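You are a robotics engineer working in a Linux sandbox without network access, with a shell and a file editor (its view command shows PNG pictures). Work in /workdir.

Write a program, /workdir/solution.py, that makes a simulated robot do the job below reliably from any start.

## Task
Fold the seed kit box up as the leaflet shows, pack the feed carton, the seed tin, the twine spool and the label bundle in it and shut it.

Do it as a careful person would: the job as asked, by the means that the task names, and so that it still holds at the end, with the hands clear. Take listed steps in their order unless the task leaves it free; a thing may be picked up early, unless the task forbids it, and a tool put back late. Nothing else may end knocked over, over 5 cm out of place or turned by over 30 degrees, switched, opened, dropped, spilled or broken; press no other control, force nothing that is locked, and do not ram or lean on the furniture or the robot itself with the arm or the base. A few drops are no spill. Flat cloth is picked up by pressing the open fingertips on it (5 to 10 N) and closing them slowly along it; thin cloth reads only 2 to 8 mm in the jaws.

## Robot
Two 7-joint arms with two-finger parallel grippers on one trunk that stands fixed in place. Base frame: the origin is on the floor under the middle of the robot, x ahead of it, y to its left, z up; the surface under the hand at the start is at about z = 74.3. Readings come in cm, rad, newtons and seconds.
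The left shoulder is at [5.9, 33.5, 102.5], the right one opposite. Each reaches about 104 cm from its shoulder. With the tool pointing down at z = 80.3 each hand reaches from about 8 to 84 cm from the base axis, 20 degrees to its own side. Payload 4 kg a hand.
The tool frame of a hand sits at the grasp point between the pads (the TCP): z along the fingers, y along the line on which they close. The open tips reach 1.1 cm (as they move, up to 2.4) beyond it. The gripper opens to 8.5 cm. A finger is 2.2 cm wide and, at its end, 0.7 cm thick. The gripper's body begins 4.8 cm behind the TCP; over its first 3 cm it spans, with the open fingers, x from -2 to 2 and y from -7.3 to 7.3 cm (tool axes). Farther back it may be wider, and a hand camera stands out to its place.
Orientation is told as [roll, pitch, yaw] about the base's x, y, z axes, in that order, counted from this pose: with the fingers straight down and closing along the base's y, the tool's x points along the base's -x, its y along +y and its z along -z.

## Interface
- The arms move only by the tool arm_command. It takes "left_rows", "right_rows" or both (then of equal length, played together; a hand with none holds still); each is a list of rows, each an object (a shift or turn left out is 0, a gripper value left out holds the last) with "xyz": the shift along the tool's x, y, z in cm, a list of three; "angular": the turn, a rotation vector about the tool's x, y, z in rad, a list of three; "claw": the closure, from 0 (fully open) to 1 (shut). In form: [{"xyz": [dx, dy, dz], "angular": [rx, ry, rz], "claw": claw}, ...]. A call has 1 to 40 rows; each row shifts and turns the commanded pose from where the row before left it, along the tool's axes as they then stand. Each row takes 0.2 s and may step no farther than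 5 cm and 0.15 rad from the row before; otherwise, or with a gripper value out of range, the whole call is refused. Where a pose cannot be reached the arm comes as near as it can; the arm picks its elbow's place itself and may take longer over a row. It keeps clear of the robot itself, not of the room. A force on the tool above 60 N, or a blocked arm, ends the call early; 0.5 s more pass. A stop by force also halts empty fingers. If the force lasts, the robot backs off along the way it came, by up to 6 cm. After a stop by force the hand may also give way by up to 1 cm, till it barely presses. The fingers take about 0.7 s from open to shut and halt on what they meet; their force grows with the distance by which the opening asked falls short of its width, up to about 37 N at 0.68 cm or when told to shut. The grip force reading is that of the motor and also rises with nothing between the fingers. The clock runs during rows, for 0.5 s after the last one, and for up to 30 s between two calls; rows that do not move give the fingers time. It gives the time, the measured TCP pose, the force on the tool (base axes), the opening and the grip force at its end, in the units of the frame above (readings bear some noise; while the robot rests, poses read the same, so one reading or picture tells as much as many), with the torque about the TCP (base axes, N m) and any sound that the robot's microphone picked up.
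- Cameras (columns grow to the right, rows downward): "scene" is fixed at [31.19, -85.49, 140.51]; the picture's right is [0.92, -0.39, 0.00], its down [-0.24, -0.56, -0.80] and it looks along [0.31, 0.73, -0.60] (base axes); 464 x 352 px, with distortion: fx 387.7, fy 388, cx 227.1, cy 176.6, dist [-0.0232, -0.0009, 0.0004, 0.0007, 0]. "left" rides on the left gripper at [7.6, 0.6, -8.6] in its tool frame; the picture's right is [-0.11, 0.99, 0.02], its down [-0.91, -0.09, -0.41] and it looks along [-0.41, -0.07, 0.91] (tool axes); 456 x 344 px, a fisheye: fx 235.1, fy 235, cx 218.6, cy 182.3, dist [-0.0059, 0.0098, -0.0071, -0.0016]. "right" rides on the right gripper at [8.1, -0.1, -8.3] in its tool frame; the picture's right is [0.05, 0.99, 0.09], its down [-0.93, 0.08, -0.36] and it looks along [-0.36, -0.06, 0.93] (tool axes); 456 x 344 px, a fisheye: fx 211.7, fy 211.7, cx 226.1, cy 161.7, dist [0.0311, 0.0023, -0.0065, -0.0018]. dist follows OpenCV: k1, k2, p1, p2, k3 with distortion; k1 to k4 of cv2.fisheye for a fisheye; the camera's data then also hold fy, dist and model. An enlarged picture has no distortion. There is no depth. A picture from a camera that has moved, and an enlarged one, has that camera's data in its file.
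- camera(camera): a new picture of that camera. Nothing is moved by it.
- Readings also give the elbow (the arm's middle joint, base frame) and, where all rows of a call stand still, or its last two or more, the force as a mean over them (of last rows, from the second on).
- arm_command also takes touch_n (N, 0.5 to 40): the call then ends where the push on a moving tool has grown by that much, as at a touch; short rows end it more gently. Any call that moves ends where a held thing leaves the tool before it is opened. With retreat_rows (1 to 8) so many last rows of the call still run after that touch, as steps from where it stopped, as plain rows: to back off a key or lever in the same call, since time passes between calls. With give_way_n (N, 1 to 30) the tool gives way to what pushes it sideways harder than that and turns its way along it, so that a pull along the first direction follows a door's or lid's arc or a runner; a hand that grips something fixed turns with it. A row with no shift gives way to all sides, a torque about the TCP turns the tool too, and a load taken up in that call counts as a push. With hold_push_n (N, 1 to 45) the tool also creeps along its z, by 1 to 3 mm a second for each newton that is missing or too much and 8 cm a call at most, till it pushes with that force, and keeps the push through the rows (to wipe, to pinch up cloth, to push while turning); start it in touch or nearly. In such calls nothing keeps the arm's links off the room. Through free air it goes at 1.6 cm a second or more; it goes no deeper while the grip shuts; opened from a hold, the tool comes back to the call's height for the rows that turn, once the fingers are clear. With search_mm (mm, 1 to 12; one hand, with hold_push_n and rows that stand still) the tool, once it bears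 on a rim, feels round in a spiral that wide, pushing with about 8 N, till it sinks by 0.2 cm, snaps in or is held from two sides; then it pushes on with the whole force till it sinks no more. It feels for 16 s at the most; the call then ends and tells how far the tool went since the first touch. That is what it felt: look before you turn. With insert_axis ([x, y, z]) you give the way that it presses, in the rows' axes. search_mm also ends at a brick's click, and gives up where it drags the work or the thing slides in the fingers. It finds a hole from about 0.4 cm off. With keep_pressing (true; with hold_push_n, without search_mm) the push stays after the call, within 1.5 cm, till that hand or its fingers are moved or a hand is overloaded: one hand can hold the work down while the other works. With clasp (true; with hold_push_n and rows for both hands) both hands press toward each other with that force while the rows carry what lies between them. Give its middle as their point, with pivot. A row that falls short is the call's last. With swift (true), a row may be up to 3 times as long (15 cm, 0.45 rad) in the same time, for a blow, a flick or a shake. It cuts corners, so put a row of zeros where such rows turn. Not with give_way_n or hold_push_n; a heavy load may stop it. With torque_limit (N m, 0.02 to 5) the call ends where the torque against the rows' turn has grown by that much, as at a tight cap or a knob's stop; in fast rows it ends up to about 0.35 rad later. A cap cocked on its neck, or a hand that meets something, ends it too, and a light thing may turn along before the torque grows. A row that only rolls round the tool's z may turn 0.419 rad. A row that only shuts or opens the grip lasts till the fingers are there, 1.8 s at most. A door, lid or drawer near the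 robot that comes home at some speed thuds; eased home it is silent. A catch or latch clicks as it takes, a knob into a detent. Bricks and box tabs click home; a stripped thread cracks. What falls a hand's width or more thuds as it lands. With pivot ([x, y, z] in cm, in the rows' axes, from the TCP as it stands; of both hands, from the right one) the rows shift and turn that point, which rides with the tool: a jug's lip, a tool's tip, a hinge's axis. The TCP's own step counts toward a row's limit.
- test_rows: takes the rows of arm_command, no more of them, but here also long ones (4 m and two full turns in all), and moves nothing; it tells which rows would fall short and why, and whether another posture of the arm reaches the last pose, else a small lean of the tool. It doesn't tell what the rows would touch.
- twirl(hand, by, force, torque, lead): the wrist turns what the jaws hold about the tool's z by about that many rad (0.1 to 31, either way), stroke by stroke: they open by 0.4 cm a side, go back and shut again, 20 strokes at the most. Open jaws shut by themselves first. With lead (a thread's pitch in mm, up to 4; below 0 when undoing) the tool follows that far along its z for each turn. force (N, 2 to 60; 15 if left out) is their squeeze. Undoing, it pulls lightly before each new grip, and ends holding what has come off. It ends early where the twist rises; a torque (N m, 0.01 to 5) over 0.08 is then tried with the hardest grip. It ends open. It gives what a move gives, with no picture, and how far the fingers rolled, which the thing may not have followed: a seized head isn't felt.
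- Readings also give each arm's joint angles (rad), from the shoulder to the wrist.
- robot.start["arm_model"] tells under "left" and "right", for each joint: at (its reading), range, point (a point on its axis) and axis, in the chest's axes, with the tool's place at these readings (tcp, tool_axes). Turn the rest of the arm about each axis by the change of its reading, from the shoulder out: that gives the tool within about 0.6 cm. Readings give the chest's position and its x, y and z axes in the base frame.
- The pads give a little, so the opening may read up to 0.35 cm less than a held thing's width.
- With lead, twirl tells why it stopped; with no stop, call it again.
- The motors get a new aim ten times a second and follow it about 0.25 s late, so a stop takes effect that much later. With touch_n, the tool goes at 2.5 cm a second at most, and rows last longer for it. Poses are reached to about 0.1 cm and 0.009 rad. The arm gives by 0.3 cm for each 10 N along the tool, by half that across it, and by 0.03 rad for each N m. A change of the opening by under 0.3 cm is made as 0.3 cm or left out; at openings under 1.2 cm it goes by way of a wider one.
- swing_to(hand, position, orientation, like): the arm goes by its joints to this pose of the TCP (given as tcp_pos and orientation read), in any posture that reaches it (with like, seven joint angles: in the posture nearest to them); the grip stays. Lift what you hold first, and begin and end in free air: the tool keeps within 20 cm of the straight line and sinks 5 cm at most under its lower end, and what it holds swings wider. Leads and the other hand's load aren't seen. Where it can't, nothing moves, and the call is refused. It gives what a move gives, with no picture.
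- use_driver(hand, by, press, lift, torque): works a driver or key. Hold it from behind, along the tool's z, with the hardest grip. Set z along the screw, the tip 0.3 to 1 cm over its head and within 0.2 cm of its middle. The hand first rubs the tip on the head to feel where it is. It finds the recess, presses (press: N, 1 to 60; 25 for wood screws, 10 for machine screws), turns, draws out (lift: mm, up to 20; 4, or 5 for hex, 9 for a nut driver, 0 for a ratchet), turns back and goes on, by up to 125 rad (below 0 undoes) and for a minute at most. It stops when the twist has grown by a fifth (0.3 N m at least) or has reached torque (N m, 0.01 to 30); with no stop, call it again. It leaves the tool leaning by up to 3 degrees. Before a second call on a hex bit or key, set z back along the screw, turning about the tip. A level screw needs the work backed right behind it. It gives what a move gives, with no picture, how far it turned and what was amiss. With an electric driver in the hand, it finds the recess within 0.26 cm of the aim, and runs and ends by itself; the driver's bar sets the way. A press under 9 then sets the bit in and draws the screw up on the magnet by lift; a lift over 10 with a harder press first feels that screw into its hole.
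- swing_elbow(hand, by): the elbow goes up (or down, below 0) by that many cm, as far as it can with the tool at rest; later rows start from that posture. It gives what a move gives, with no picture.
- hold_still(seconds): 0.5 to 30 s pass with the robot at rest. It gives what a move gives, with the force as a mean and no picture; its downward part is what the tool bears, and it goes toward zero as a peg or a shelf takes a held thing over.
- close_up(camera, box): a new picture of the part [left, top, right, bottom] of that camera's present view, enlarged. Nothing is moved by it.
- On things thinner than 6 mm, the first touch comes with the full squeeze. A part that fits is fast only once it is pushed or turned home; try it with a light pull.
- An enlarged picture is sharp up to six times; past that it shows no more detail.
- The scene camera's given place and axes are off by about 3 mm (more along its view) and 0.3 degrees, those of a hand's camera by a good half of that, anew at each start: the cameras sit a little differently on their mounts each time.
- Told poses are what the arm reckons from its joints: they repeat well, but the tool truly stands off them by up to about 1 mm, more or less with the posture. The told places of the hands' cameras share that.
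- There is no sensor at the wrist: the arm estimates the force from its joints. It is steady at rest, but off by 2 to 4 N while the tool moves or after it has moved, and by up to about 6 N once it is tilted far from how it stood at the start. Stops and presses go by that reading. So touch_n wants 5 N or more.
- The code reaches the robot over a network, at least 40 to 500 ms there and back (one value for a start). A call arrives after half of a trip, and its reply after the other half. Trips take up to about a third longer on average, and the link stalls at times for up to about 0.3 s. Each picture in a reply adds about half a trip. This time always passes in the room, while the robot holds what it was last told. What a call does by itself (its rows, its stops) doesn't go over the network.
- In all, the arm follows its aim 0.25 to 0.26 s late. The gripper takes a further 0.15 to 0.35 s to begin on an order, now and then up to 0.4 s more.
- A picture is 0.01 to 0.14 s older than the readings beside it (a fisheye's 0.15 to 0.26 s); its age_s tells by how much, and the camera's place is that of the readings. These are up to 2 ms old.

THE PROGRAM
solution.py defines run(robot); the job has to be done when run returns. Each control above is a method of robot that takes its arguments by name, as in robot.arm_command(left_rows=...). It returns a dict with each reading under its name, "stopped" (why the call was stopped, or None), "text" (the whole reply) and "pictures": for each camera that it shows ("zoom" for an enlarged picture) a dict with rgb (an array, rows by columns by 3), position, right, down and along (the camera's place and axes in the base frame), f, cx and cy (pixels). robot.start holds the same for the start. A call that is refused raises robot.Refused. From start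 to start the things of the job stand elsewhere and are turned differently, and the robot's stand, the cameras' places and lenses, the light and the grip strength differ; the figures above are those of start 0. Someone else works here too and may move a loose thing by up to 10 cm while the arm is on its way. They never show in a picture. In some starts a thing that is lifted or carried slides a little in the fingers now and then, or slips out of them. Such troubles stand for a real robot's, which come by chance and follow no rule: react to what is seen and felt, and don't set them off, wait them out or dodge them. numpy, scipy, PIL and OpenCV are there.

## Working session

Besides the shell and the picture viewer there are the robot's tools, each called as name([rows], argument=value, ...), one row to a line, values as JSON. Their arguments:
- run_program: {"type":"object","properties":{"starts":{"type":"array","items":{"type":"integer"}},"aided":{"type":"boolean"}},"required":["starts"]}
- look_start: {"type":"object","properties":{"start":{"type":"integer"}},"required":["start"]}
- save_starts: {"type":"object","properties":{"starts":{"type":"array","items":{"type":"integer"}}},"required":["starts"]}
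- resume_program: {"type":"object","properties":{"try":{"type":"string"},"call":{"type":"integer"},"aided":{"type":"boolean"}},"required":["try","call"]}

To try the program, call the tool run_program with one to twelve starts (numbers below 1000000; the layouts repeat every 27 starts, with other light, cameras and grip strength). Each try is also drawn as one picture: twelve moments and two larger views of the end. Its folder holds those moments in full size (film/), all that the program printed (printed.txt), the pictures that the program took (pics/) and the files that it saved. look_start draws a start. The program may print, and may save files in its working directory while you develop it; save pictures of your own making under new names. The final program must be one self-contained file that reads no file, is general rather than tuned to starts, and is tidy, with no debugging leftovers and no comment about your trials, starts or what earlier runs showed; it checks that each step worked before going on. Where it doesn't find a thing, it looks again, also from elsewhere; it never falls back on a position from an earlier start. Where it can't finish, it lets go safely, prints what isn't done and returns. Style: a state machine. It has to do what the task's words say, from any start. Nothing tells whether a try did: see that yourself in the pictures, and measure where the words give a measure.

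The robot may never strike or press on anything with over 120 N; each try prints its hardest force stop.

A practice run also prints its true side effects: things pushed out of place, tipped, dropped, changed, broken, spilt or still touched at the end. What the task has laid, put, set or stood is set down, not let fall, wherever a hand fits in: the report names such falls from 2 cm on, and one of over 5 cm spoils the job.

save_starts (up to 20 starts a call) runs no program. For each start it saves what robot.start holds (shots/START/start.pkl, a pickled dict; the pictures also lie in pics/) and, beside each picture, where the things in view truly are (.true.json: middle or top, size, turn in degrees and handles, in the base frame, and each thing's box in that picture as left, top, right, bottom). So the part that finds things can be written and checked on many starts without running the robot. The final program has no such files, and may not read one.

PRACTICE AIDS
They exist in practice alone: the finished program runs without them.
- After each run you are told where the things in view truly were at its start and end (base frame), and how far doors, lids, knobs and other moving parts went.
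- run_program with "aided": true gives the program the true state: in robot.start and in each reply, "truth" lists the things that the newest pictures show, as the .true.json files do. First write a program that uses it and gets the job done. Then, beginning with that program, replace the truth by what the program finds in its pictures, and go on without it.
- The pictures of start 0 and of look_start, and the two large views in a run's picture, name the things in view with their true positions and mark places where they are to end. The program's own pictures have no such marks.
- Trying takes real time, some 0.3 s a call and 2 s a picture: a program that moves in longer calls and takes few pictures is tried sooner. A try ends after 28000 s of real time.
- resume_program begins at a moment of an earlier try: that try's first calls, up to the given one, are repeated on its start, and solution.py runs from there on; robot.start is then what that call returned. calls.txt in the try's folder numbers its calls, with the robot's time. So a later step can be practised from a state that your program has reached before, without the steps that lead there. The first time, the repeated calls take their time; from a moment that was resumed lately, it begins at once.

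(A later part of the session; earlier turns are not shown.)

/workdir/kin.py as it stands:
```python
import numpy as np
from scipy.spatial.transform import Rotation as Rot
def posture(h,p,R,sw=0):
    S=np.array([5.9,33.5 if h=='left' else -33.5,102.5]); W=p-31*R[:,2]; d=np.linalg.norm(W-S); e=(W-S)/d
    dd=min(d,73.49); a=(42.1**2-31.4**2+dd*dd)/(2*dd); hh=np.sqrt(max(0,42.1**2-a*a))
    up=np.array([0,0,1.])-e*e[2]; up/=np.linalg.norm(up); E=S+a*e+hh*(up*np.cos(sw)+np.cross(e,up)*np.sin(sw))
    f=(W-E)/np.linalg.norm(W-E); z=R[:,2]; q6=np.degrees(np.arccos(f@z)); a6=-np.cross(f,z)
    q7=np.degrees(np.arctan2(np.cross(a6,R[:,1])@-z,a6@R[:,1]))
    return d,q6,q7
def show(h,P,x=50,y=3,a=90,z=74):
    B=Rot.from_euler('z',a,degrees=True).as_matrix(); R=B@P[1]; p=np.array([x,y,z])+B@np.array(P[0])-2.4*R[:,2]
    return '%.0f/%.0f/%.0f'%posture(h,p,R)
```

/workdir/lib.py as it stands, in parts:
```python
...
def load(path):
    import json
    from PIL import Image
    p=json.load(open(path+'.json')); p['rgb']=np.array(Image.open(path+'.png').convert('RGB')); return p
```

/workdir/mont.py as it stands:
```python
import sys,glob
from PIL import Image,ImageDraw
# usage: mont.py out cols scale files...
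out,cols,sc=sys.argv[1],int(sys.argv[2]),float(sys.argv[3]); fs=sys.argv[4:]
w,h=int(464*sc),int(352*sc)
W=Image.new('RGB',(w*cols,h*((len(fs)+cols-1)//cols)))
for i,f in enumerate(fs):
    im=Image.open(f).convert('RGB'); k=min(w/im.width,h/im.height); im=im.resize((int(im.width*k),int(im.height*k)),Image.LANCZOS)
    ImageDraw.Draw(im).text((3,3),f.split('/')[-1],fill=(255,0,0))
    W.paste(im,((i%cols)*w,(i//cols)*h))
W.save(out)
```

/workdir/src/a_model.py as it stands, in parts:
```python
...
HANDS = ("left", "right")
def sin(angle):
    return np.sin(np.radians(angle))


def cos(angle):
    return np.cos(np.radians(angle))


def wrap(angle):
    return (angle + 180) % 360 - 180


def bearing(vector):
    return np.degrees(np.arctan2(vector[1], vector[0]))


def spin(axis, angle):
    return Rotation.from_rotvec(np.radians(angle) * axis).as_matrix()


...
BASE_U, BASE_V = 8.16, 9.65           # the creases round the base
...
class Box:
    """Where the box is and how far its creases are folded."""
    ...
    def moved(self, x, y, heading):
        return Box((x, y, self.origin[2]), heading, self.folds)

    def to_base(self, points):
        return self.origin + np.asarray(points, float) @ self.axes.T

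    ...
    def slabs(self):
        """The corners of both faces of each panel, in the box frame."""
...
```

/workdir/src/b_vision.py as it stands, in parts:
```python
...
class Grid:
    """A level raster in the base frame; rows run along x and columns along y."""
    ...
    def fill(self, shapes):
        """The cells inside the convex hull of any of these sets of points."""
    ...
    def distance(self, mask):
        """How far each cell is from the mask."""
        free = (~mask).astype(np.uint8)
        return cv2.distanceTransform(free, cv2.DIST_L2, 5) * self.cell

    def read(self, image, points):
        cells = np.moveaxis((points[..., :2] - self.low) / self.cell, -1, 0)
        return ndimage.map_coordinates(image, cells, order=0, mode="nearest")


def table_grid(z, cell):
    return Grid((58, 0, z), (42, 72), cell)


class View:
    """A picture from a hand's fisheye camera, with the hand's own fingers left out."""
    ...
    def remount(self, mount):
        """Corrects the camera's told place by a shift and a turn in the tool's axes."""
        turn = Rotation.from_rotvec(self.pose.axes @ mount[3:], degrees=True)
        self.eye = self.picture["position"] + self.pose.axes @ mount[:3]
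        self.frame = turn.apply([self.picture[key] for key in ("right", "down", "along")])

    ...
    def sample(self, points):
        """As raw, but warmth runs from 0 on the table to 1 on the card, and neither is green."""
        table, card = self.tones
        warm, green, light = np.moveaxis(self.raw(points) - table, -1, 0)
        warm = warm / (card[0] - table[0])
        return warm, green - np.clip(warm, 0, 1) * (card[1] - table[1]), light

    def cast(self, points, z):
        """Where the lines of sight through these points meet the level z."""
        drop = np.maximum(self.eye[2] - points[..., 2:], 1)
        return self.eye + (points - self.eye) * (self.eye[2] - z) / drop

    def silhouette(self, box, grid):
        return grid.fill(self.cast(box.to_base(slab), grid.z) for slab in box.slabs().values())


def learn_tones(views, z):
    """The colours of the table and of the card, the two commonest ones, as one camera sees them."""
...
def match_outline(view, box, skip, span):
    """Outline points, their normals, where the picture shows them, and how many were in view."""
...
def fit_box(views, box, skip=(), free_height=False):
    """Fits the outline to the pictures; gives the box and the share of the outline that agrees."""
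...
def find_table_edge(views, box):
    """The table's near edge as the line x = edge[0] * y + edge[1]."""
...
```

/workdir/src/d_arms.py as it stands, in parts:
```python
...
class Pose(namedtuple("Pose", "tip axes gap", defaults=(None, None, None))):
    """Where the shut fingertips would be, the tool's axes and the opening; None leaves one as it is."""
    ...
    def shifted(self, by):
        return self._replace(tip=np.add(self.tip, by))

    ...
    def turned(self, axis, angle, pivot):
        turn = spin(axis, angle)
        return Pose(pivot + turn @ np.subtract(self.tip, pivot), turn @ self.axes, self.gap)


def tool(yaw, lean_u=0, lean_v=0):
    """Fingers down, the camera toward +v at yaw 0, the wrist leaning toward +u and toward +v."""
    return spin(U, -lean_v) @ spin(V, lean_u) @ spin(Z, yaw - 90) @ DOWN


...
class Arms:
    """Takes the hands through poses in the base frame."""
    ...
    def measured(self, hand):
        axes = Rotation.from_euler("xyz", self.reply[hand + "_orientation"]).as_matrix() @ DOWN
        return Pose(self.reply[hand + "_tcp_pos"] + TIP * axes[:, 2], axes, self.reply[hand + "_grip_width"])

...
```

View /workdir/v/m.png

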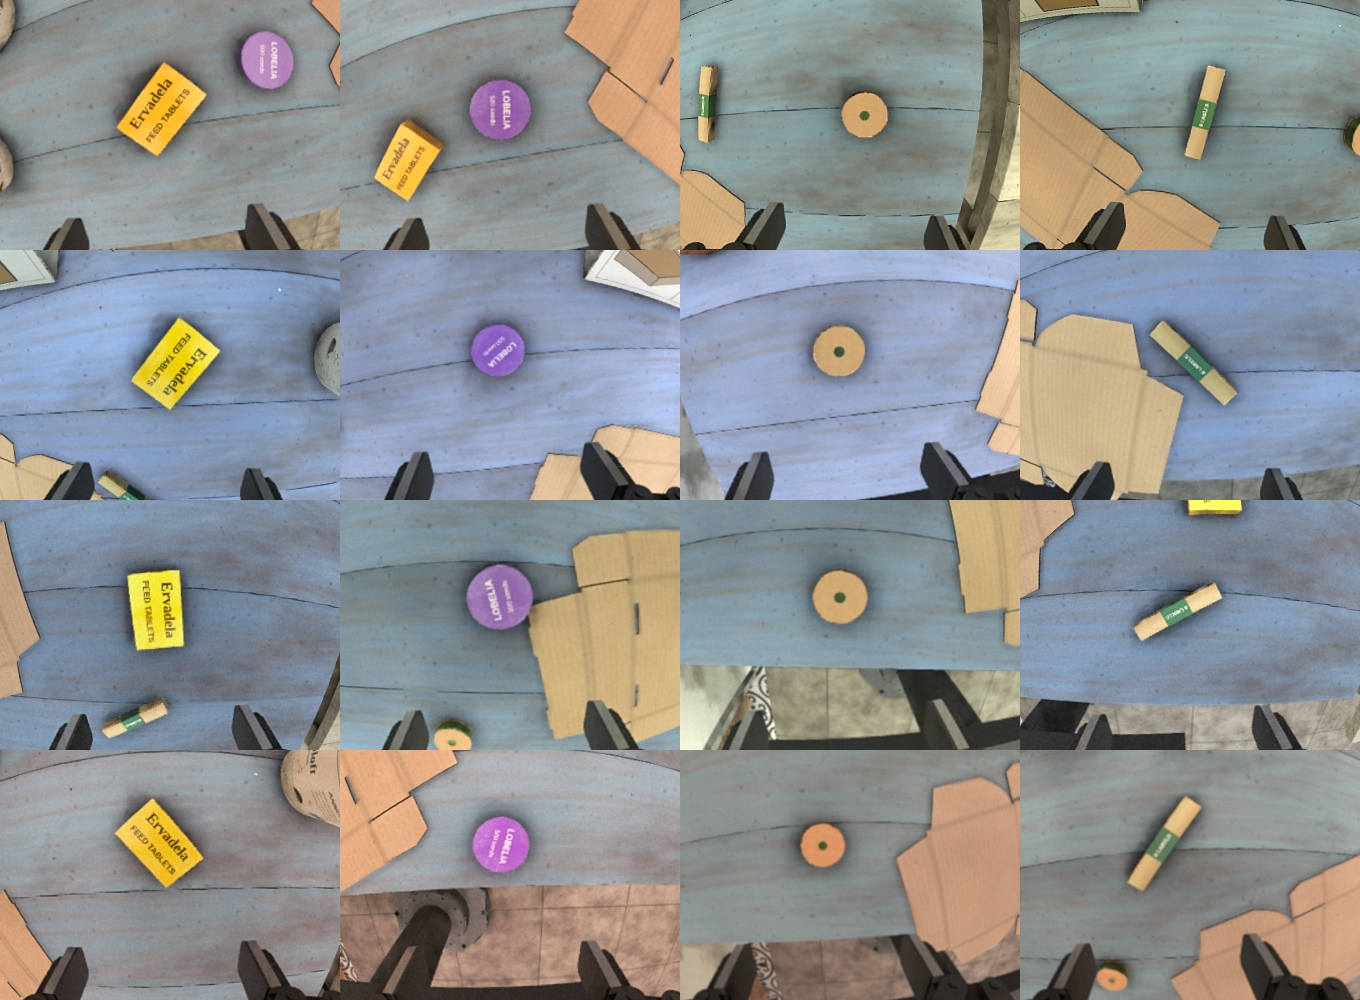

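```bash
cd /workdir && cat >> src/b_vision.py <<'EOF'

def calibrate(views, box):
    """How each camera sits off its told place, such that all views agree on the flat blank."""
    def misses(x):
        trial = box.moved(*x[:3])
        gaps = [x[3:] / 0.2 * 0.25]
        for view, (points, normals, seen, _), (eye, frame) in zip(views, matches, told):
            view.remount(x[3:].reshape(2, 6)[HANDS.index(view.hand)])
            seen = view.cast(view.eye + (seen - eye) @ frame.T @ view.frame, box.origin[2])
            gaps.append(((view.cast(trial.to_base(points), box.origin[2]) - seen) * normals).sum(axis=1))
        return np.concatenate(gaps)

    matches = [match_outline(view, fit_box([view], box)[0], (), 0.6) for view in views]
    told = [(view.eye, view.frame) for view in views]
    x = least_squares(misses, [*box.origin[:2], box.heading, *np.zeros(12)], loss="cauchy", f_scale=0.2).x
    misses(x)
    return dict(zip(HANDS, x[3:].reshape(2, 6)))

EOF
cat > tv.py <<'EOF'
import pickle,json,glob,time,sys
for f in sorted(glob.glob('src/[a-d]_*.py')): exec(open(f).read())
np.set_printoptions(precision=2,suppress=True,linewidth=200)
NAMES=('feed carton','seed tin','twine spool','label bundle')
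def truth(s):
    T={}
    for f in glob.glob(f'shots/{s}/pics/*.true.json'):
        for t in json.load(open(f))['things']: T[t['name']]=t
    return T
def shot_views(s):
    st=pickle.load(open(f'shots/{s}/start.pkl','rb'));a=Arms(type('R',(),{'start':st}))
    vs=[View(h,st['pictures'][h],a.measured(h),np.zeros(6),None) for h in HANDS]
    for v in vs: v.tones=learn_tones([v],74)
    return vs
def run_views(d):
    vs=[]
    for tag,h,pic,pose,T in pickle.load(open(d+'/views.pkl','rb')):
        v=View(h,pic,Pose(*pose),np.zeros(6),None);v.tag,v.T=tag,T;vs.append(v)
    for h in HANDS:
        t=learn_tones([v for v in vs[:6] if v.hand==h],74)
        for v in vs:
            if v.hand==h: v.tones=t
    return vs
def true_box(T):
    t=T['seed kit box'];c=np.array(t['centre']);a=t['yaw']-90
    for k in ('lid flap','lid'):
        q=T.get('seed kit box '+k)
        if q and np.hypot(*(c-q['pivot'])[:2])>12: a=bearing(c-q['pivot']);break
    return Box((c[0],c[1],t['foot_top_z'][0]),a%360,{})
EOF
cat > t1.py <<'EOF'
from tv import *
for s in (0,5,6,7):
    vs=run_views(f'runs/044_start{s}');tb=true_box(truth(s))
    for h in HANDS:
        print(s,h,'tones',*[np.r_[learn_tones([v],74)].round(2)[[0,1,3,4,5]] for v in vs[:10] if v.hand==h])
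    err=lambda b:np.r_[(b[0].origin-tb.origin)[:2],wrap(b[0].heading-tb.heading),b[1]]
    for use in ((),('start','near','far'),('start','near','far','look'),('start','near','far','in','look')):
        for v in vs: v.remount(np.zeros(6))
        t0=time.time()
        if use:
            m=calibrate([v for v in vs if v.tag in use],tb.moved(tb.origin[0]+.2,tb.origin[1]-.2,tb.heading))
            for v in vs: v.remount(m[v.hand])
        print(len(use),*[err(fit_box([v],tb)) for v in vs[8:10]],err(fit_box(vs[8:10],tb)),*(m.values() if use else ()),round(time.time()-t0,1))
EOF
python3 t1.py
```

```text
0 left tones [-0.04  0.02  0.55  0.01  5.2 ] [-0.04  0.02  0.55  0.01  5.12] [-0.04  0.02  0.56  0.01  5.22] [-0.05  0.02  0.56  0.01  5.16] [-0.04  0.02  0.57  0.01  5.11]
0 right tones [-0.1   0.07  0.5   0.06  5.12] [-0.1   0.07  0.5   0.06  5.13] [-0.1   0.07  0.5   0.06  5.14] [-0.11  0.07  0.51  0.06  5.08] [-0.1   0.07  0.51  0.06  5.13]
0 [0.22 0.16 0.38 0.85] [-0.07 -0.37  0.04  0.87] [-0.05 -0.31  0.18  0.79] 0.3
3 [-0.03 -0.03  0.09  0.87] [-0.06 -0.23  0.04  0.84] [-0.07 -0.19  0.02  0.86] [-0.44  0.17  0.1   0.02  0.37  0.06] [-0.04  0.05 -0.18  0.14  0.    0.1 ] 0.8
4 [-0.07 -0.13  0.03  0.98] [-0.08 -0.2   0.06  0.84] [-0.08 -0.17  0.04  0.88] [-0.39  0.28  0.19  0.09  0.25  0.03] [-0.08  0.01 -0.21  0.13  0.05  0.07] 0.9
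5 [-0.09 -0.11  0.04  0.95] [-0.07 -0.2   0.04  0.84] [-0.09 -0.17  0.02  0.87] [-0.46  0.23  0.2   0.06  0.33  0.  ] [-0.07  0.03 -0.21  0.14  0.03  0.11] 1.1
5 left tones [-0.25 -0.04  0.35  0.02  5.25] [-0.24 -0.04  0.35  0.02  5.37] [-0.25 -0.04  0.35  0.02  5.3 ] [-0.25 -0.04  0.36  0.02  5.3 ] [-0.24 -0.04  0.36  0.02  5.3 ]
5 right tones [-0.32 -0.02  0.35  0.06  5.29] [-0.31 -0.02  0.35  0.06  5.32] [-0.32 -0.02  0.35  0.06  5.29] [-0.32 -0.02  0.35  0.06  5.19] [-0.31 -0.02  0.35  0.06  5.22]
0 [-0.1  -0.04  0.21  0.78] [ 0.07  0.03 -0.06  0.94] [-0.01  0.    0.05  0.88] 0.2
3 [-0.05 -0.04  0.12  0.93] [-0.11  0.    0.02  0.97] [-0.08 -0.02  0.05  0.94] [ 0.11 -0.04  0.26  0.   -0.11 -0.12] [-0.46  0.27 -0.    0.25  0.45 -0.03] 0.8
4 [-0.04 -0.04  0.02  0.93] [-0.07 -0.01  0.03  0.99] [-0.05 -0.03  0.01  0.95] [ 0.2   0.    0.28  0.04 -0.21 -0.03] [-0.23  0.26  0.06  0.26  0.15 -0.04] 1.0
5 [-0.06 -0.06 -0.    0.92] [-0.07 -0.02 -0.    0.96] [-0.07 -0.04  0.    0.94] [ 0.09  0.01  0.26  0.03 -0.09 -0.01] [-0.04  0.22  0.1   0.23 -0.16 -0.04] 1.1
6 left tones [-0.17  0.04  0.45  0.09  5.26] [-0.17  0.04  0.46  0.09  5.15] [-0.17  0.04  0.46  0.09  5.24] [-0.17  0.04  0.46  0.09  5.24] [-0.17  0.04  0.46  0.09  5.17]
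6 right tones [-0.25 -0.01  0.38  0.02  5.19] [-0.26 -0.01  0.38  0.02  5.2 ] [-0.25 -0.01  0.39  0.02  5.1 ] [-0.26 -0.    0.39  0.02  5.07] [-0.26 -0.    0.39  0.02  5.07]
0 [-0.1   0.14 -0.18  0.78] [-0.15  0.1   0.12  0.97] [-0.11  0.12 -0.    0.89] 0.2
3 [ 0.02  0.02 -0.05  0.96] [-0.04  0.09  0.04  0.96] [-0.01  0.07 -0.02  0.96] [-0.16  0.11  0.41  0.15  0.06  0.08] [ 0.09  0.06 -0.05  0.06  0.01  0.08] 0.7
4 [ 0.02  0.03 -0.06  0.92] [-0.03  0.09  0.04  0.94] [-0.01  0.07 -0.02  0.94] [-0.18  0.1   0.38  0.14  0.09  0.07] [ 0.08  0.04 -0.1   0.03  0.05  0.06] 0.9
5 [ 0.01  0.03 -0.07  0.93] [-0.04  0.1   0.05  0.96] [-0.01  0.08 -0.03  0.93] [-0.2   0.11  0.38  0.14  0.11  0.08] [ 0.06  0.01 -0.12  0.02  0.09  0.05] 1.0
7 left tones [-0.01  0.02  0.45 -0.02  5.07] [-0.01  0.02  0.45 -0.02  5.17] [-0.01  0.02  0.45 -0.02  5.08] [-0.02  0.02  0.45 -0.02  5.13] [-0.01  0.02  0.46 -0.02  5.12]
7 right tones [-0.02 -0.01  0.54 -0.    5.22] [-0.02 -0.01  0.54 -0.    5.11] [-0.02 -0.01  0.55 -0.    5.14] [-0.03 -0.01  0.55 -0.    5.03] [-0.02 -0.01  0.55 -0.    5.14]
0 [-0.01  0.2  -0.03  0.79] [-0.07 -0.21  0.1   0.8 ] [-0.    0.08 -0.05  0.77] 0.2
3 [-0.01 -0.02 -0.09  0.82] [ 0.01 -0.01  0.01  0.83] [ 0.   -0.01 -0.04  0.83] [0.01 0.3  0.15 0.04 0.03 0.13] [ 0.09 -0.09 -0.26  0.07 -0.11  0.05] 0.7
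4 [-0.01  0.02 -0.07  0.82] [0.   0.   0.05 0.83] [-0.    0.02 -0.02  0.83] [ 0.04  0.22  0.15 -0.   -0.01  0.11] [ 0.05 -0.13 -0.28  0.03 -0.06  0.03] 0.9
5 [-0.01  0.03 -0.07  0.83] [-0.02  0.03  0.06  0.82] [-0.01  0.03 -0.04  0.83] [ 0.05  0.21  0.16 -0.02 -0.03  0.13] [ 0.01 -0.15 -0.31  0.03 -0.01  0.02] 1.0
```

```bash
cd /workdir; cat > t2.py <<'EOF'
from tv import *
S={}
sets=[(s,shot_views(s)) for s in range(20)]+[(s,run_views(f'runs/044_start{s}')[2:]) for s in (0,5,6,7)]
for s,vs in sets:
    T=truth(s)
    for n in NAMES:
        t=T[n];c=np.array(t['centre']);c[2]=t['foot_top_z'][1];R=spin(Z,t['yaw'])
        ring=lambda r:[(r*cos(a),r*sin(a),0) for a in range(0,360,20)]
        parts={'feed carton':{'top':ring(1.7)},'seed tin':{'top':ring(1.7)},'twine spool':{'top':ring(1.4),'hole':ring(.1)},'label bundle':{'band':[(x,y,0) for x in (-1,0,1) for y in (-.4,0,.4)],'end':[(x,y,0) for x in (-4,-3,3,4) for y in (-.3,0,.3)]}}[n]
        for k,p in parts.items():
            for v in vs:
                if np.linalg.norm(v.eye-c)>52: continue
                q=np.array(v.sample((c+np.array(p)@R.T)[None]))[:,0]
                if np.isfinite(q).all(): S.setdefault((n,k),[]).append(np.median(q,axis=1))
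for k,a in S.items():
    a=np.array(a);print(k,len(a),*[np.percentile(a[:,i],[0,10,50,90,100]) for i in range(3)])
for n in NAMES:
    a=np.array([truth(s)[n]['size']+[truth(s)[n]['tilt']] for s in range(20)]);print(n,a.min(0),a.max(0),(a[:,2]/a[:,0]).std())
EOF
python3 t2.py; python3 mont.py v/m.png 4 0.8 runs/044_start{0,5,7}/pics/00{3_left,4_right,6_left,7_right}.png
```

```text
('feed carton', 'top') 27 [0.82 1.14 1.51 2.83 3.74] [0.06 0.1  0.26 0.57 0.91] [0.11 0.17 0.28 0.48 0.54]
('seed tin', 'top') 33 [-0.19 -0.08  0.02  0.17  0.21] [-0.59 -0.48 -0.35 -0.25 -0.21] [-0.49 -0.33 -0.12  0.08  0.14]
('twine spool', 'hole') 37 [0.57 0.72 1.01 1.49 1.65] [0.12 0.15 0.26 0.34 0.37] [-0.72 -0.43 -0.13  0.01  0.07]
('label bundle', 'band') 33 [0.05 0.17 0.3  0.37 0.47] [0.11 0.15 0.21 0.35 0.41] [-0.34 -0.18 -0.    0.16  0.25]
('label bundle', 'end') 32 [0.56 0.7  0.96 1.03 1.19] [0.   0.03 0.06 0.07 0.11] [0.09 0.12 0.23 0.38 0.49]
('twine spool', 'top') 35 [1.12 1.16 1.3  1.6  1.75] [-0.04 -0.02  0.01  0.06  0.11] [-0.11  0.    0.11  0.2   0.27]
feed carton [7.  4.4 1.8 0. ] [8.  5.1 2.2 0. ] 0.016992041475039774
seed tin [5.  5.  1.8 0. ] [5.8 5.8 2.  0. ] 0.021088226803107707
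twine spool [4.3 4.3 1.9 0. ] [5.  5.  2.2 0. ] 0.03164684406245605
label bundle [9.4 1.7 1.6 0. ] [10.9  2.   1.8  0. ] 0.01005893372833426
```

View /workdir/v/m.png

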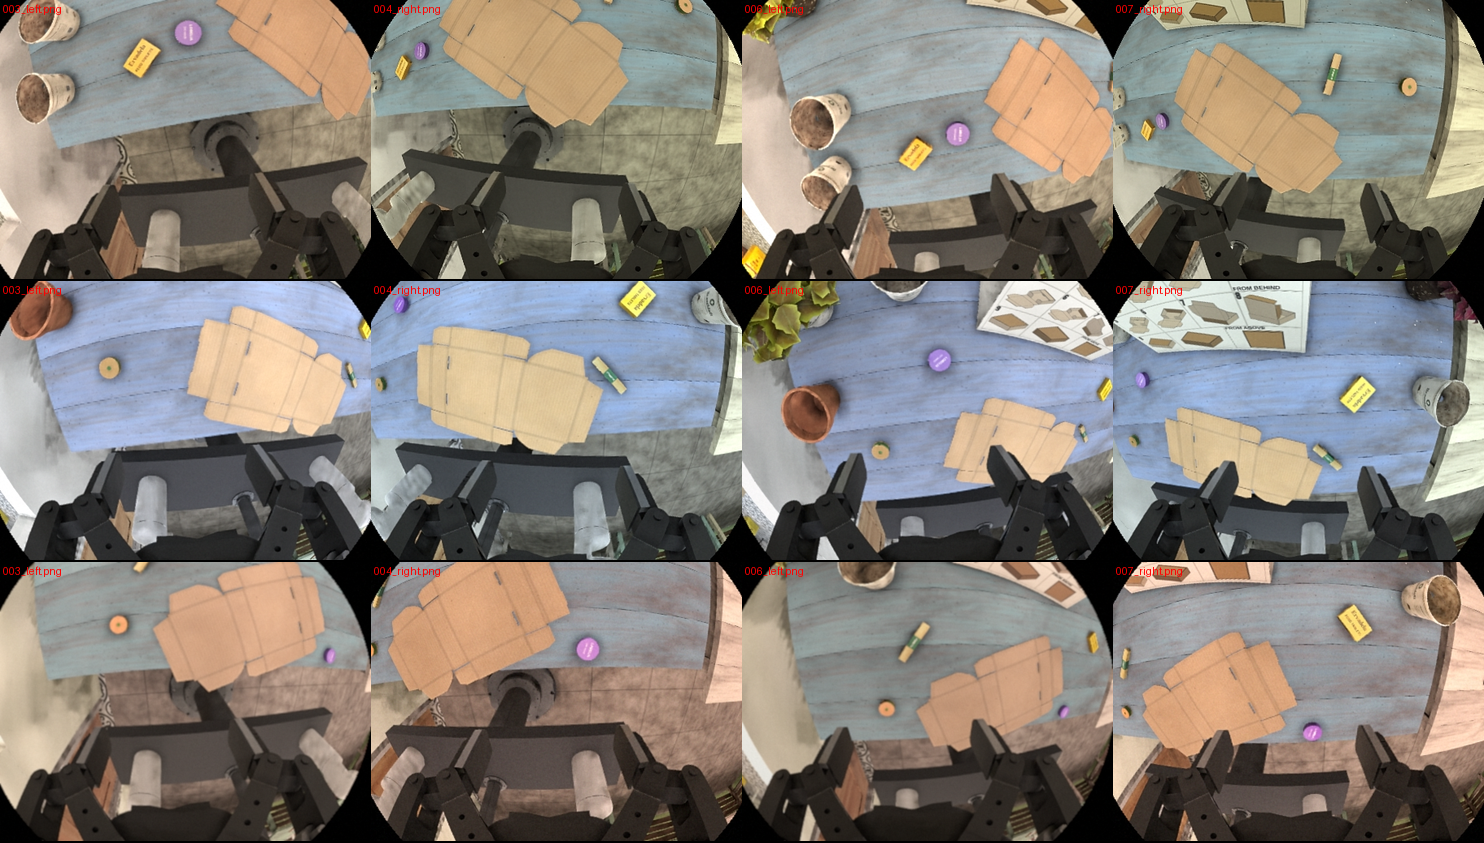

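```bash
cd /workdir && cat > src/c_items.py <<'EOF'

# ---------------------------------------------------------------------------- the things to pack

# The size of the patch that a thing is known by, its own reach from the middle and its height,
# its place in the box and the way that the jaws close there.
Kind = namedtuple("Kind", "patch radius height place jaws")
KINDS = {
    "feed carton": Kind((7.5, 4.7), 4.7, 2.0, (2.0, -0.25), V),
    "seed tin": Kind((5.4, 5.4), 2.9, 1.9, (0.0, 5.7), U),
    "twine spool": Kind((4.65, 4.65), 2.5, 2.05, (0.0, -5.8), U),
    "label bundle": Kind((3.7, 1.85), 5.5, 1.7, (-5.3, 0.0), U),
}
Sighting = namedtuple("Sighting", "middle across width")


def patch_mask(name, view, grid, box):
    """Where one view shows the colour of a thing's patch, and where it shows anything at all."""
    warm, green, light = (cv2.GaussianBlur(tone, (0, 0), 0.1 / grid.cell) for tone in view.sample(grid.points))
    on_card = grid.distance(view.silhouette(box, grid)) < 0.5
    if name == "feed carton":
        mask = (warm > 0.6) & (green > np.where(on_card, 0.06, 0.03))
    elif name == "seed tin":
        mask = green < -0.14
    elif name == "twine spool":
        mask = (warm > np.where(on_card, 1.1, 0.7)) & (green < 0.16) & (light > -0.35)
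    else:
        mask = (warm < 0.65) & (green > 0.1)
    return mask, np.isfinite(warm)


def find_item(name, views, box, grid):
    """The thing's middle, the bearing across it and its width, on a grid at the level of its top."""
    masks, seen = np.sum([patch_mask(name, view, grid, box) for view in views], axis=0)
    disc = cv2.getStructuringElement(cv2.MORPH_ELLIPSE, (int(0.9 / grid.cell) | 1,) * 2)
    mask = cv2.morphologyEx(np.uint8(masks > 0.55 * seen), cv2.MORPH_CLOSE, np.ones((3, 3)))
    mask = cv2.morphologyEx(np.uint8(ndimage.binary_fill_holes(mask)), cv2.MORPH_OPEN, disc)
    best, found = 0.4, None
    for contour in cv2.findContours(mask, cv2.RETR_EXTERNAL, cv2.CHAIN_APPROX_NONE)[0]:
        middle, sides, angle = cv2.minAreaRect(np.float32(grid.low + contour[:, 0, ::-1] * grid.cell))
        size = np.sort(sides)[::-1]
        misfit = np.linalg.norm(np.log((size + grid.cell) / KINDS[name].patch))
        if misfit < best:
            best, found = misfit, Sighting(np.array([*middle, grid.z]), angle + 90 * np.argmin(sides), size[1])
    return found


def bare_table(views, grid):
    """The cells that some view shows to be bare table."""
    bare = False
    for view in views:
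        warm, green, light = (cv2.blur(tone, (3, 3)) for tone in view.sample(grid.points))
        bare = bare | (np.abs(warm) < 0.3) & (np.abs(green) < 0.1) & (np.abs(light) < 0.45)
    return ndimage.binary_closing(ndimage.binary_opening(bare, iterations=2), iterations=3)

EOF
cat > t3.py <<'EOF'
from tv import *
tiles=[]
def rep(n,f,T):
    t=T[n]
    if f is None: return 'NONE'
    e=(f.middle-t['centre'])[:2]
    return f"{e} w{f.width-t['size'][1]:.2f}"+(f" a{wrap(2*(f.across-90-t['yaw']))/2:.0f}" if n[0] in 'fl' else '')
for d in sys.argv[1:]:
    s=int(d.split('start')[1]);vs=run_views(d);T=truth(s%27);tb=true_box(T);z=tb.origin[2]
    m=calibrate(vs[:6]+vs[8:10],tb)
    for v in vs: v.remount(m[v.hand])
    print(s,'survey',*[rep(n,find_item(n,vs[2:6],tb,table_grid(z+KINDS[n].height,.2)),T) for n in NAMES],find_table_edge(vs[2:6],tb))
    print(s,'close ',*[rep(n,find_item(n,[v],tb,Grid((*T[n]['centre'][:2],z+KINDS[n].height),(15,15),.08)),T) for n,v in zip(NAMES,vs[-4:])])
    g=table_grid(z,.4);b=bare_table(vs[2:6],g);im=np.uint8(b)*200+np.uint8(g.fill(tb.to_base(x) for x in tb.slabs().values()))*55;tiles.append(im[::-1,::-1])
if tiles: cv2.imwrite('v/m.png',np.vstack([np.hstack(tiles[i:i+2]) for i in range(0,len(tiles),2)]))
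else:
  for s in range(20):
    vs=shot_views(s);T=truth(s);tb=true_box(T);z=tb.origin[2]
    vis=lambda n:sum(np.isfinite(v.sample(np.array([[T[n]['centre']]]))[0][0,0]) for v in vs)
    print(s,*[f"|{vis(n)} "+rep(n,find_item(n,vs,tb,table_grid(z+KINDS[n].height,.2)),T) for n in NAMES])
EOF
python3 t3.py runs/044_*; python3 t3.py
```

```text
0 survey [ 0.03 -0.32] w0.53 a1 [-0.1 -0.1] w-0.10 [-0.  -0.1] w-0.40 NONE [-0.09 38.6 ]
0 close  [-0.11 -0.09] w0.36 a0 [-0.12 -0.12] w0.10 [-0.14 -0.14] w-0.13 [-0.   -0.08] w0.37 a-0
5 survey [ 11.15 -29.23] w-0.29 a43 [ 0.  -0.2] w-0.17 [ 0.1 -0.3] w-0.50 [0.15 0.15] w0.36 a-2 [-0.08 25.5 ]
5 close  [-0.14 -0.18] w0.34 a1 [ 0.08 -0.12] w0.04 [ 0.04 -0.16] w-0.20 [-0.04 -0.16] w0.42 a-2
6 survey [0.  0.7] w0.90 a-2 [0.1 0. ] w-0.00 [ 0.2 -0.1] w-0.20 [0.35 0.25] w0.42 a-71 [ 0.08 31.1 ]
6 close  [0.15 0.06] w0.34 a0 [ 0.   -0.04] w0.14 [ 0.12 -0.04] w-0.16 [0.1  0.13] w0.48 a1
7 survey [-0.05  0.3 ] w0.64 a-1 [-0.   0.2] w0.40 [ 0.1 -0.1] w-0.10 [-0.04 -0.08] w0.16 a7 [ 0.  36.9]
7 close  [-0.06  0.15] w0.36 a-0 [-0.04  0.12] w0.24 [ 0.04 -0.04] w-0.14 [0.06 0.01] w0.25 a-2
0 |1 [-0.35 -0.25] w0.96 a-2 |1 [-0.4 -0.1] w-0.10 |2 NONE |2 NONE
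1 |2 [-0.66 -0.28] w1.28 a-6 |1 [-0.06  0.52] w-0.12 |1 [-0.2  0.1] w-0.20 |1 [ 0.3 -0.2] w0.30 a4
2 |1 [-0.52  0.94] w1.40 a-2 |1 [0.  0.1] w0.20 |1 [-0.9 -1.3] w-0.90 |2 NONE
3 |2 [-0.54 -0.29] w0.43 a3 |1 [-0.18  0.76] w-0.08 |2 [ 0.1 -0.3] w-0.40 |2 [-0.5  0.7] w0.50 a-31
4 |2 [0.07 0.21] w1.72 a1 |2 [-0.27  0.09] w-0.10 |2 [0.07 0.6 ] w-0.48 |1 NONE
5 |1 [-18.22  78.76] w-0.70 a-79 |2 [-0.4 -0.1] w0.00 |1 [-0.1  0. ] w-0.30 |2 [-0.21 -0.03] w0.56 a3
6 |1 [-0.1  0.8] w1.10 a-2 |2 [-0.2 -0. ] w0.40 |1 [-0.2 -0. ] w-0.20 |1 NONE
7 |2 [-36.6  95.4] w0.90 a51 |1 [0.1 0.2] w0.00 |1 [-0.  -0.1] w0.10 |2 NONE
8 |2 [-0.55  0.17] w1.11 a-0 |1 [ 0.2 -0. ] w0.10 |2 [-0.2 -0.1] w-0.50 |1 NONE
9 |1 NONE |1 [-0.36  0.82] w-0.03 |1 [-0.3 -0. ] w-0.50 |1 [0.58 1.24] w-0.75 a-19
10 |2 [16.82 52.72] w0.58 a-3 |1 [-0.66 -2.38] w-0.08 |1 [ 0.2 -0.2] w-0.30 |1 NONE
11 |1 [-1.37 -0.95] w-0.44 a40 |1 [ 0.1 -0. ] w0.10 |2 [-0.06 -0.38] w-0.88 |1 NONE
12 |0 [-29.   75.7] w-0.10 a51 |1 [-0.35  0.65] w-0.23 |2 [ 0.1 -0.1] w-0.62 |0 NONE
13 |2 [ 31.4 -29.3] w-0.70 a43 |1 NONE |2 [-0.2  0.1] w-0.23 |2 [-1.08  1.26] w0.34 a60
14 |2 NONE |2 [-0.3  0.3] w0.20 |2 [ 0. -0.] w-0.50 |1 NONE
15 |1 [ 33.51 -43.14] w0.62 a90 |0 NONE |1 [-0.28  0.04] w-0.02 |1 NONE
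16 |2 [ 0.03 -0.04] w0.48 a-0 |1 [0.2 0.6] w0.10 |2 [0.05 0.15] w-0.47 |1 NONE
17 |2 [-0.4 -0.2] w-0.20 a6 |2 [-0.05 -0.15] w-0.13 |2 [-0.2  0.2] w-0.40 |1 [0.23 0.24] w0.42 a1
18 |2 [-0.32  0.81] w1.06 a-2 |0 NONE |2 [-0.22  0.14] w-0.60 |2 NONE
19 |1 [-0.27  0.37] w1.58 a-1 |1 [-0.2 -0.1] w0.30 |1 NONE |1 [0.1 0.1] w0.40 a7
```

View /workdir/v/m.png

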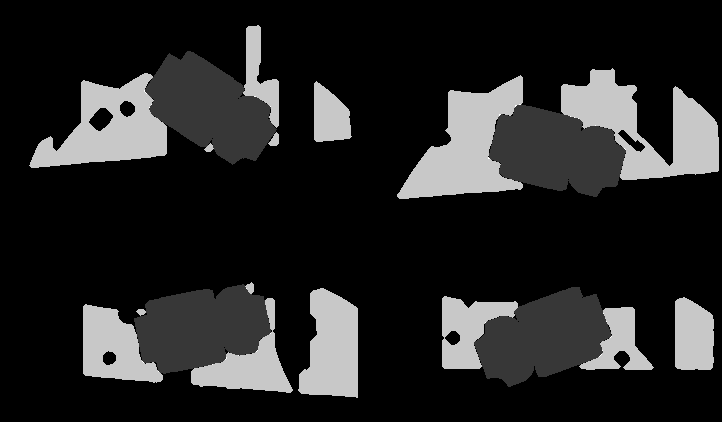

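```bash
cd /workdir && cat > src/c_items.py <<'EOF'

# ---------------------------------------------------------------------------- the things to pack

# A thing's usual size, its place in the box and the way that the jaws close there.
Kind = namedtuple("Kind", "length width height place jaws")
KINDS = {
    "feed carton": Kind(7.5, 4.7, 2.0, (2.0, -0.25), V),
    "seed tin": Kind(5.4, 5.4, 1.9, (0.0, 5.7), U),
    "twine spool": Kind(4.65, 4.65, 2.05, (0.0, -5.8), U),
    "label bundle": Kind(10.1, 1.85, 1.7, (-5.3, 0.0), U),
}
BAND_SHARE = 0.38                     # how much of the bundle's length its green band covers
Sighting = namedtuple("Sighting", "misfit middle across width")


def tones_on(view, grid):
    return [cv2.GaussianBlur(tone, (0, 0), max(0.1 / grid.cell, 0.6)) for tone in view.sample(grid.points)]


def like_table(warm, green, light):
    return (np.abs(warm) < 0.33) & (np.abs(green) < 0.1) & (np.abs(light + 0.1) < 0.45)


def sightings(name, view, box, grid):
    """Each patch of a thing's colour on a grid at the level of its top, and how ill it suits."""
    kind = KINDS[name]
    warm, green, light = tones_on(view, grid)
    on_card = grid.distance(view.silhouette(box, grid)) < 0.5
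    band = (warm < 0.7) & (green > 0.09)
    mask = {"feed carton": (warm > 0.65) & (green > np.where(on_card, 0.06, 0.03)),
            "seed tin": green < -0.15,
            "twine spool": (warm > np.where(on_card, 1.1, 0.65)) & (green < 0.2) & (light > -0.45),
            "label bundle": band | (warm > 0.45) & ~on_card}[name]
    disc = cv2.getStructuringElement(cv2.MORPH_ELLIPSE, (int(0.7 / grid.cell) | 1,) * 2)
    mask = ndimage.binary_fill_holes(ndimage.binary_closing(mask, iterations=2))
    labels = ndimage.label(cv2.morphologyEx(np.uint8(mask), cv2.MORPH_OPEN, disc))[0]
    ground = on_card | like_table(warm, green, light)
    for label, count in enumerate(np.bincount(labels.ravel())):
        if label == 0 or not 3 < count * grid.cell ** 2 < 70:
            continue
        patch = labels == label
        points, away = grid.points[patch], grid.distance(patch)
        spreads, ways = np.linalg.eigh(np.cov(points[:, :2].T))
        width, length = np.sqrt(spreads * (16 if kind.length == kind.width else 12))
        misfit = 1 - ground[(away > 1) & (away < 2.5)].mean()
        if name == "label bundle":
            misfit += band[patch].mean() < 0.1
            length /= BAND_SHARE if on_card[patch].mean() > 0.8 else 1
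        misfit += np.hypot(np.log(length / kind.length), (width - kind.width) / 5)
        yield Sighting(misfit, points.mean(axis=0), bearing(ways[:, 0]), width)


def find_item(name, views, box, grid):
    """The best sighting of a thing in these views, or None."""
    found = [seen for view in views for seen in sightings(name, view, box, grid) if seen.misfit < 0.45]
    return min(found, key=lambda seen: seen.misfit, default=None)


def bare_table(views, grid):
    """The cells that some view shows to be bare table."""
    bare = np.any([like_table(*tones_on(view, grid)) for view in views], axis=0)
    return ndimage.binary_closing(ndimage.binary_opening(bare, iterations=2), iterations=3)

EOF
sed -i 's/return f"{e} w/return f"m{f.misfit:.2f} {e.round(1)} w/' t3.py; time python3 t3.py runs/044_*; python3 t3.py
```

```text
0 survey m0.10 [-0.1 -0.1] w0.50 a1 m0.10 [-0.1 -0.1] w0.19 m0.06 [-0.  -0.1] w0.01 m0.08 [-0.1  0. ] w0.41 a0 [-0.09 38.6 ]
0 close  m0.05 [-0.1 -0.1] w0.25 a0 m0.07 [-0.1 -0.1] w0.11 m0.01 [-0.1 -0.1] w-0.01 m0.07 [ 0.  -0.1] w0.23 a0
5 survey m0.18 [0.2 0.2] w0.69 a-1 m0.06 [ 0.  -0.1] w0.10 m0.10 [-0.  -0.3] w0.10 m0.07 [0.2 0.2] w0.31 a0 [-0.08 25.5 ]
5 close  m0.09 [-0.1 -0.2] w0.23 a1 m0.08 [ 0.1 -0.1] w0.10 m0.06 [ 0.1 -0.1] w-0.06 m0.07 [ 0.  -0.1] w0.25 a-0
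6 survey m0.26 [-0.   0.9] w1.07 a-1 m0.20 [0.2 0. ] w0.19 m0.09 [ 0.1 -0.1] w0.02 m0.16 [0.2 0.5] w0.82 a-1 [ 0.08 31.1 ]
6 close  m0.10 [0.1 0.1] w0.22 a-0 m0.16 [ 0. -0.] w0.20 m0.06 [ 0.1 -0. ] w-0.00 m0.12 [0.1 0.1] w0.35 a-0
7 survey m0.09 [-0.1  0.3] w0.43 a2 m0.19 [0.  0.2] w0.38 m0.06 [-0.  -0.2] w0.35 m0.15 [0.1 0.1] w0.53 a-0 [ 0.  36.9]
7 close  m0.05 [-0.1  0.1] w0.24 a-1 m0.14 [-0.1  0.1] w0.27 m0.07 [0.1 0. ] w0.10 m0.10 [0.1 0. ] w0.29 a-0
0 |1 m0.18 [-0.3 -0.3] w0.88 a-0 |1 m0.12 [-0.3 -0.1] w0.20 |2 NONE |2 m0.05 [-0.8  0.1] w0.29 a1
1 |2 m0.38 [-0.8 -0.3] w0.41 a7 |1 m0.37 [-0.1  0.5] w-0.01 |1 m0.08 [-0.2  0.1] w0.12 |1 m0.14 [0.3 1.1] w0.24 a-3
2 |1 m0.32 [-0.6  1.1] w0.94 a0 |1 m0.24 [-0.1  0.1] w0.26 |1 m0.45 [-23.1 -28.7] w0.26 |2 m0.24 [-0.5  0.3] w0.30 a1
3 |2 NONE |1 NONE |2 m0.07 [-0.  -0.1] w0.18 |2 NONE
4 |2 m0.32 [-1.   0.3] w0.18 a23 |2 m0.20 [-0.2  0.1] w0.39 |2 m0.44 [-0.   0.5] w0.03 |1 m0.21 [-0.4  0.7] w0.89 a1
5 |1 m0.40 [-0.4  0.8] w1.13 a-8 |2 m0.18 [-0.4 -0.1] w0.29 |1 m0.11 [-0.1 -0.1] w0.01 |2 m0.11 [-0.2  0.1] w0.52 a-0
6 |1 m0.24 [-0.2  0.8] w0.99 a-2 |2 m0.24 [-0.2  0. ] w0.25 |1 m0.11 [-0.2  0. ] w0.14 |1 m0.14 [0.4 0.5] w0.67 a-0
7 |2 m0.38 [-0.8  1.1] w0.42 a-25 |1 m0.27 [0.  0.2] w0.29 |1 m0.08 [-0.  -0.3] w0.33 |2 m0.32 [-0.4 -0.2] w0.91 a0
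8 |2 m0.15 [-0.6 -0.1] w0.89 a-2 |1 m0.11 [0.2 0. ] w0.29 |2 m0.08 [-0.2  0.1] w0.13 |1 m0.13 [-0.1  0.5] w0.45 a-0
9 |1 NONE |1 m0.22 [-0.6  1.2] w0.54 |1 m0.23 [-0.6 -0. ] w-0.00 |1 m0.19 [-0.5  1.9] w0.52 a-1
10 |2 m0.31 [-1.2 -0.2] w0.05 a33 |1 NONE |1 m0.12 [ 0.1 -0.2] w0.07 |1 m0.11 [-0.1  0. ] w0.59 a1
11 |1 NONE |1 m0.12 [-0.  0.] w0.18 |2 m0.13 [0.1 0. ] w0.09 |1 m0.31 [-0.2  0.8] w0.95 a-1
12 |0 NONE |1 m0.16 [-0.3  0.7] w-0.13 |2 m0.26 [0.1 0.1] w0.14 |0 NONE
13 |2 m0.16 [-0.6 -0.1] w0.15 a1 |1 NONE |2 m0.26 [-0.3  0.1] w0.15 |2 m0.35 [-0.8  1.7] w1.62 a1
14 |2 NONE |2 m0.18 [-0.3  0.3] w0.04 |2 m0.07 [-0.2  0.1] w0.02 |1 NONE
15 |1 m0.30 [-0.2 -0.3] w0.94 a5 |0 NONE |1 m0.18 [-0.3 -0.1] w0.30 |1 m0.25 [-0.8  0.6] w1.21 a1
16 |2 m0.35 [ 0.1 -0.1] w0.48 a1 |1 m0.25 [0.1 0.6] w0.19 |2 m0.21 [0.1 0.1] w-0.14 |1 m0.15 [0.1 0.3] w0.67 a-0
17 |2 m0.13 [-0.6 -0. ] w0.12 a3 |2 m0.11 [-0.2 -0. ] w0.09 |2 m0.22 [-0.7  0.1] w0.02 |1 m0.11 [0.1 0.4] w0.21 a0
18 |2 m0.39 [-1.1  0.7] w0.60 a11 |0 NONE |2 m0.10 [-0.1  0.3] w0.13 |2 m0.17 [-0.3 -0.1] w0.80 a1
19 |1 m0.20 [-0.5  0.2] w1.21 a-8 |1 m0.20 [-0.2 -0.1] w0.32 |1 NONE |1 m0.17 [0.1 0.5] w0.49 a-0
real	0m6.616s
user	0m7.137s
sys	0m0.232s
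```

View /workdir/v/m.png

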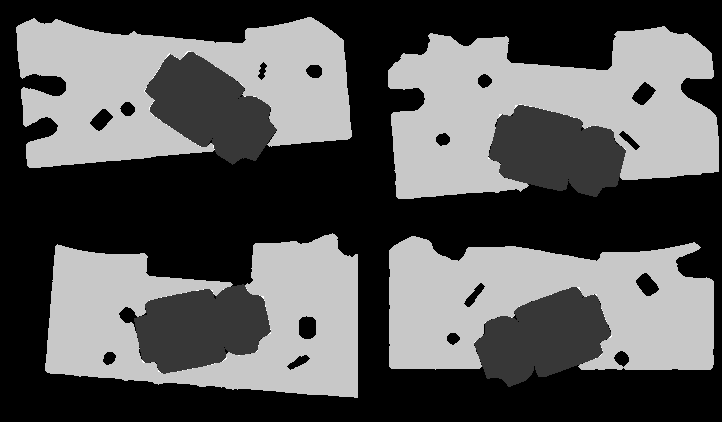

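```bash
cd /workdir; cat > t4.py <<'EOF'
from tv import *
import kin
D=[]
for s in range(20):
    T=truth(s)
    for n in NAMES:
        c=T[n]['centre'];D.append((round(np.hypot(c[0]-5.9,abs(c[1])-33.5),1),s,n[:5],c[:2]))
print(sorted(D)[-8:]);print(sorted(D,key=lambda d:abs(d[3][1]))[:4])
def on_side(side, angle, lean, u=0, grip=3.3, lift=0.4, yaw=90):
    return Pose((u, side * (BASE_V + grip * cos(angle)), lift + grip * sin(angle)), tool(yaw, lean, side * (90 - angle)))
for x in (49,54.5,57):
  for lam in (-12,-18):
   for yaw in (90,270):
    b=Pose((4,13.1,-.8),tool(yaw,lam,35)).turned(V,-15,-BASE_U*U)
    print(x,lam,yaw,*[kin.show('right',P,x) for P in (b.shifted(8*Z),b,on_side(1,55,lam,4,yaw=yaw),on_side(1,90,lam,4,yaw=yaw),on_side(1,134,lam,4,yaw=yaw))])
EOF
python3 t4.py
```

```text
[(np.float64(67.0), 19, 'feed ', [71.5, -19.7]), (np.float64(67.2), 15, 'seed ', [72.9, -38.9]), (np.float64(67.6), 17, 'twine', [72.2, -20.5]), (np.float64(68.5), 0, 'twine', [71.7, -52.6]), (np.float64(69.4), 3, 'label', [75.3, -34.7]), (np.float64(69.8), 9, 'label', [74.9, -44.2]), (np.float64(72.4), 9, 'twine', [77.1, 20.3]), (np.float64(74.8), 12, 'label', [80.5, 28.4])]
[(np.float64(53.8), 8, 'twine', [57.0, 16.6]), (np.float64(46.1), 13, 'feed ', [49.8, 19.5]), (np.float64(67.0), 19, 'feed ', [71.5, -19.7]), (np.float64(61.4), 8, 'feed ', [65.8, -20.2])]
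49 -12 90 30/32/67 29/46/51 36/29/97 48/32/-122 67/95/-118
49 -12 270 30/32/-113 29/46/-129 36/29/-83 48/32/58 67/95/62
49 -18 90 27/41/52 27/58/44 33/32/77 46/27/-105 65/89/-113
49 -18 270 27/41/-128 27/58/-136 33/32/-103 46/27/75 65/89/67
54.5 -12 90 32/28/67 32/42/54 38/25/102 52/38/-119 72/109/-124
54.5 -12 270 32/28/-113 32/42/-126 38/25/-78 52/38/61 72/109/56
54.5 -18 90 30/37/52 29/52/47 36/28/80 50/32/-106 70/100/-119
54.5 -18 270 30/37/-128 29/52/-133 36/28/-100 50/32/74 70/100/61
57 -12 90 33/26/66 33/39/55 40/24/105 54/40/-119 74/119/-130
57 -12 270 33/26/-114 33/39/-125 40/24/-75 54/40/61 74/119/50
57 -18 90 31/35/52 31/49/48 37/26/81 52/35/-106 72/107/-123
57 -18 270 31/35/-128 31/49/-132 37/26/-99 52/35/74 72/107/57
```

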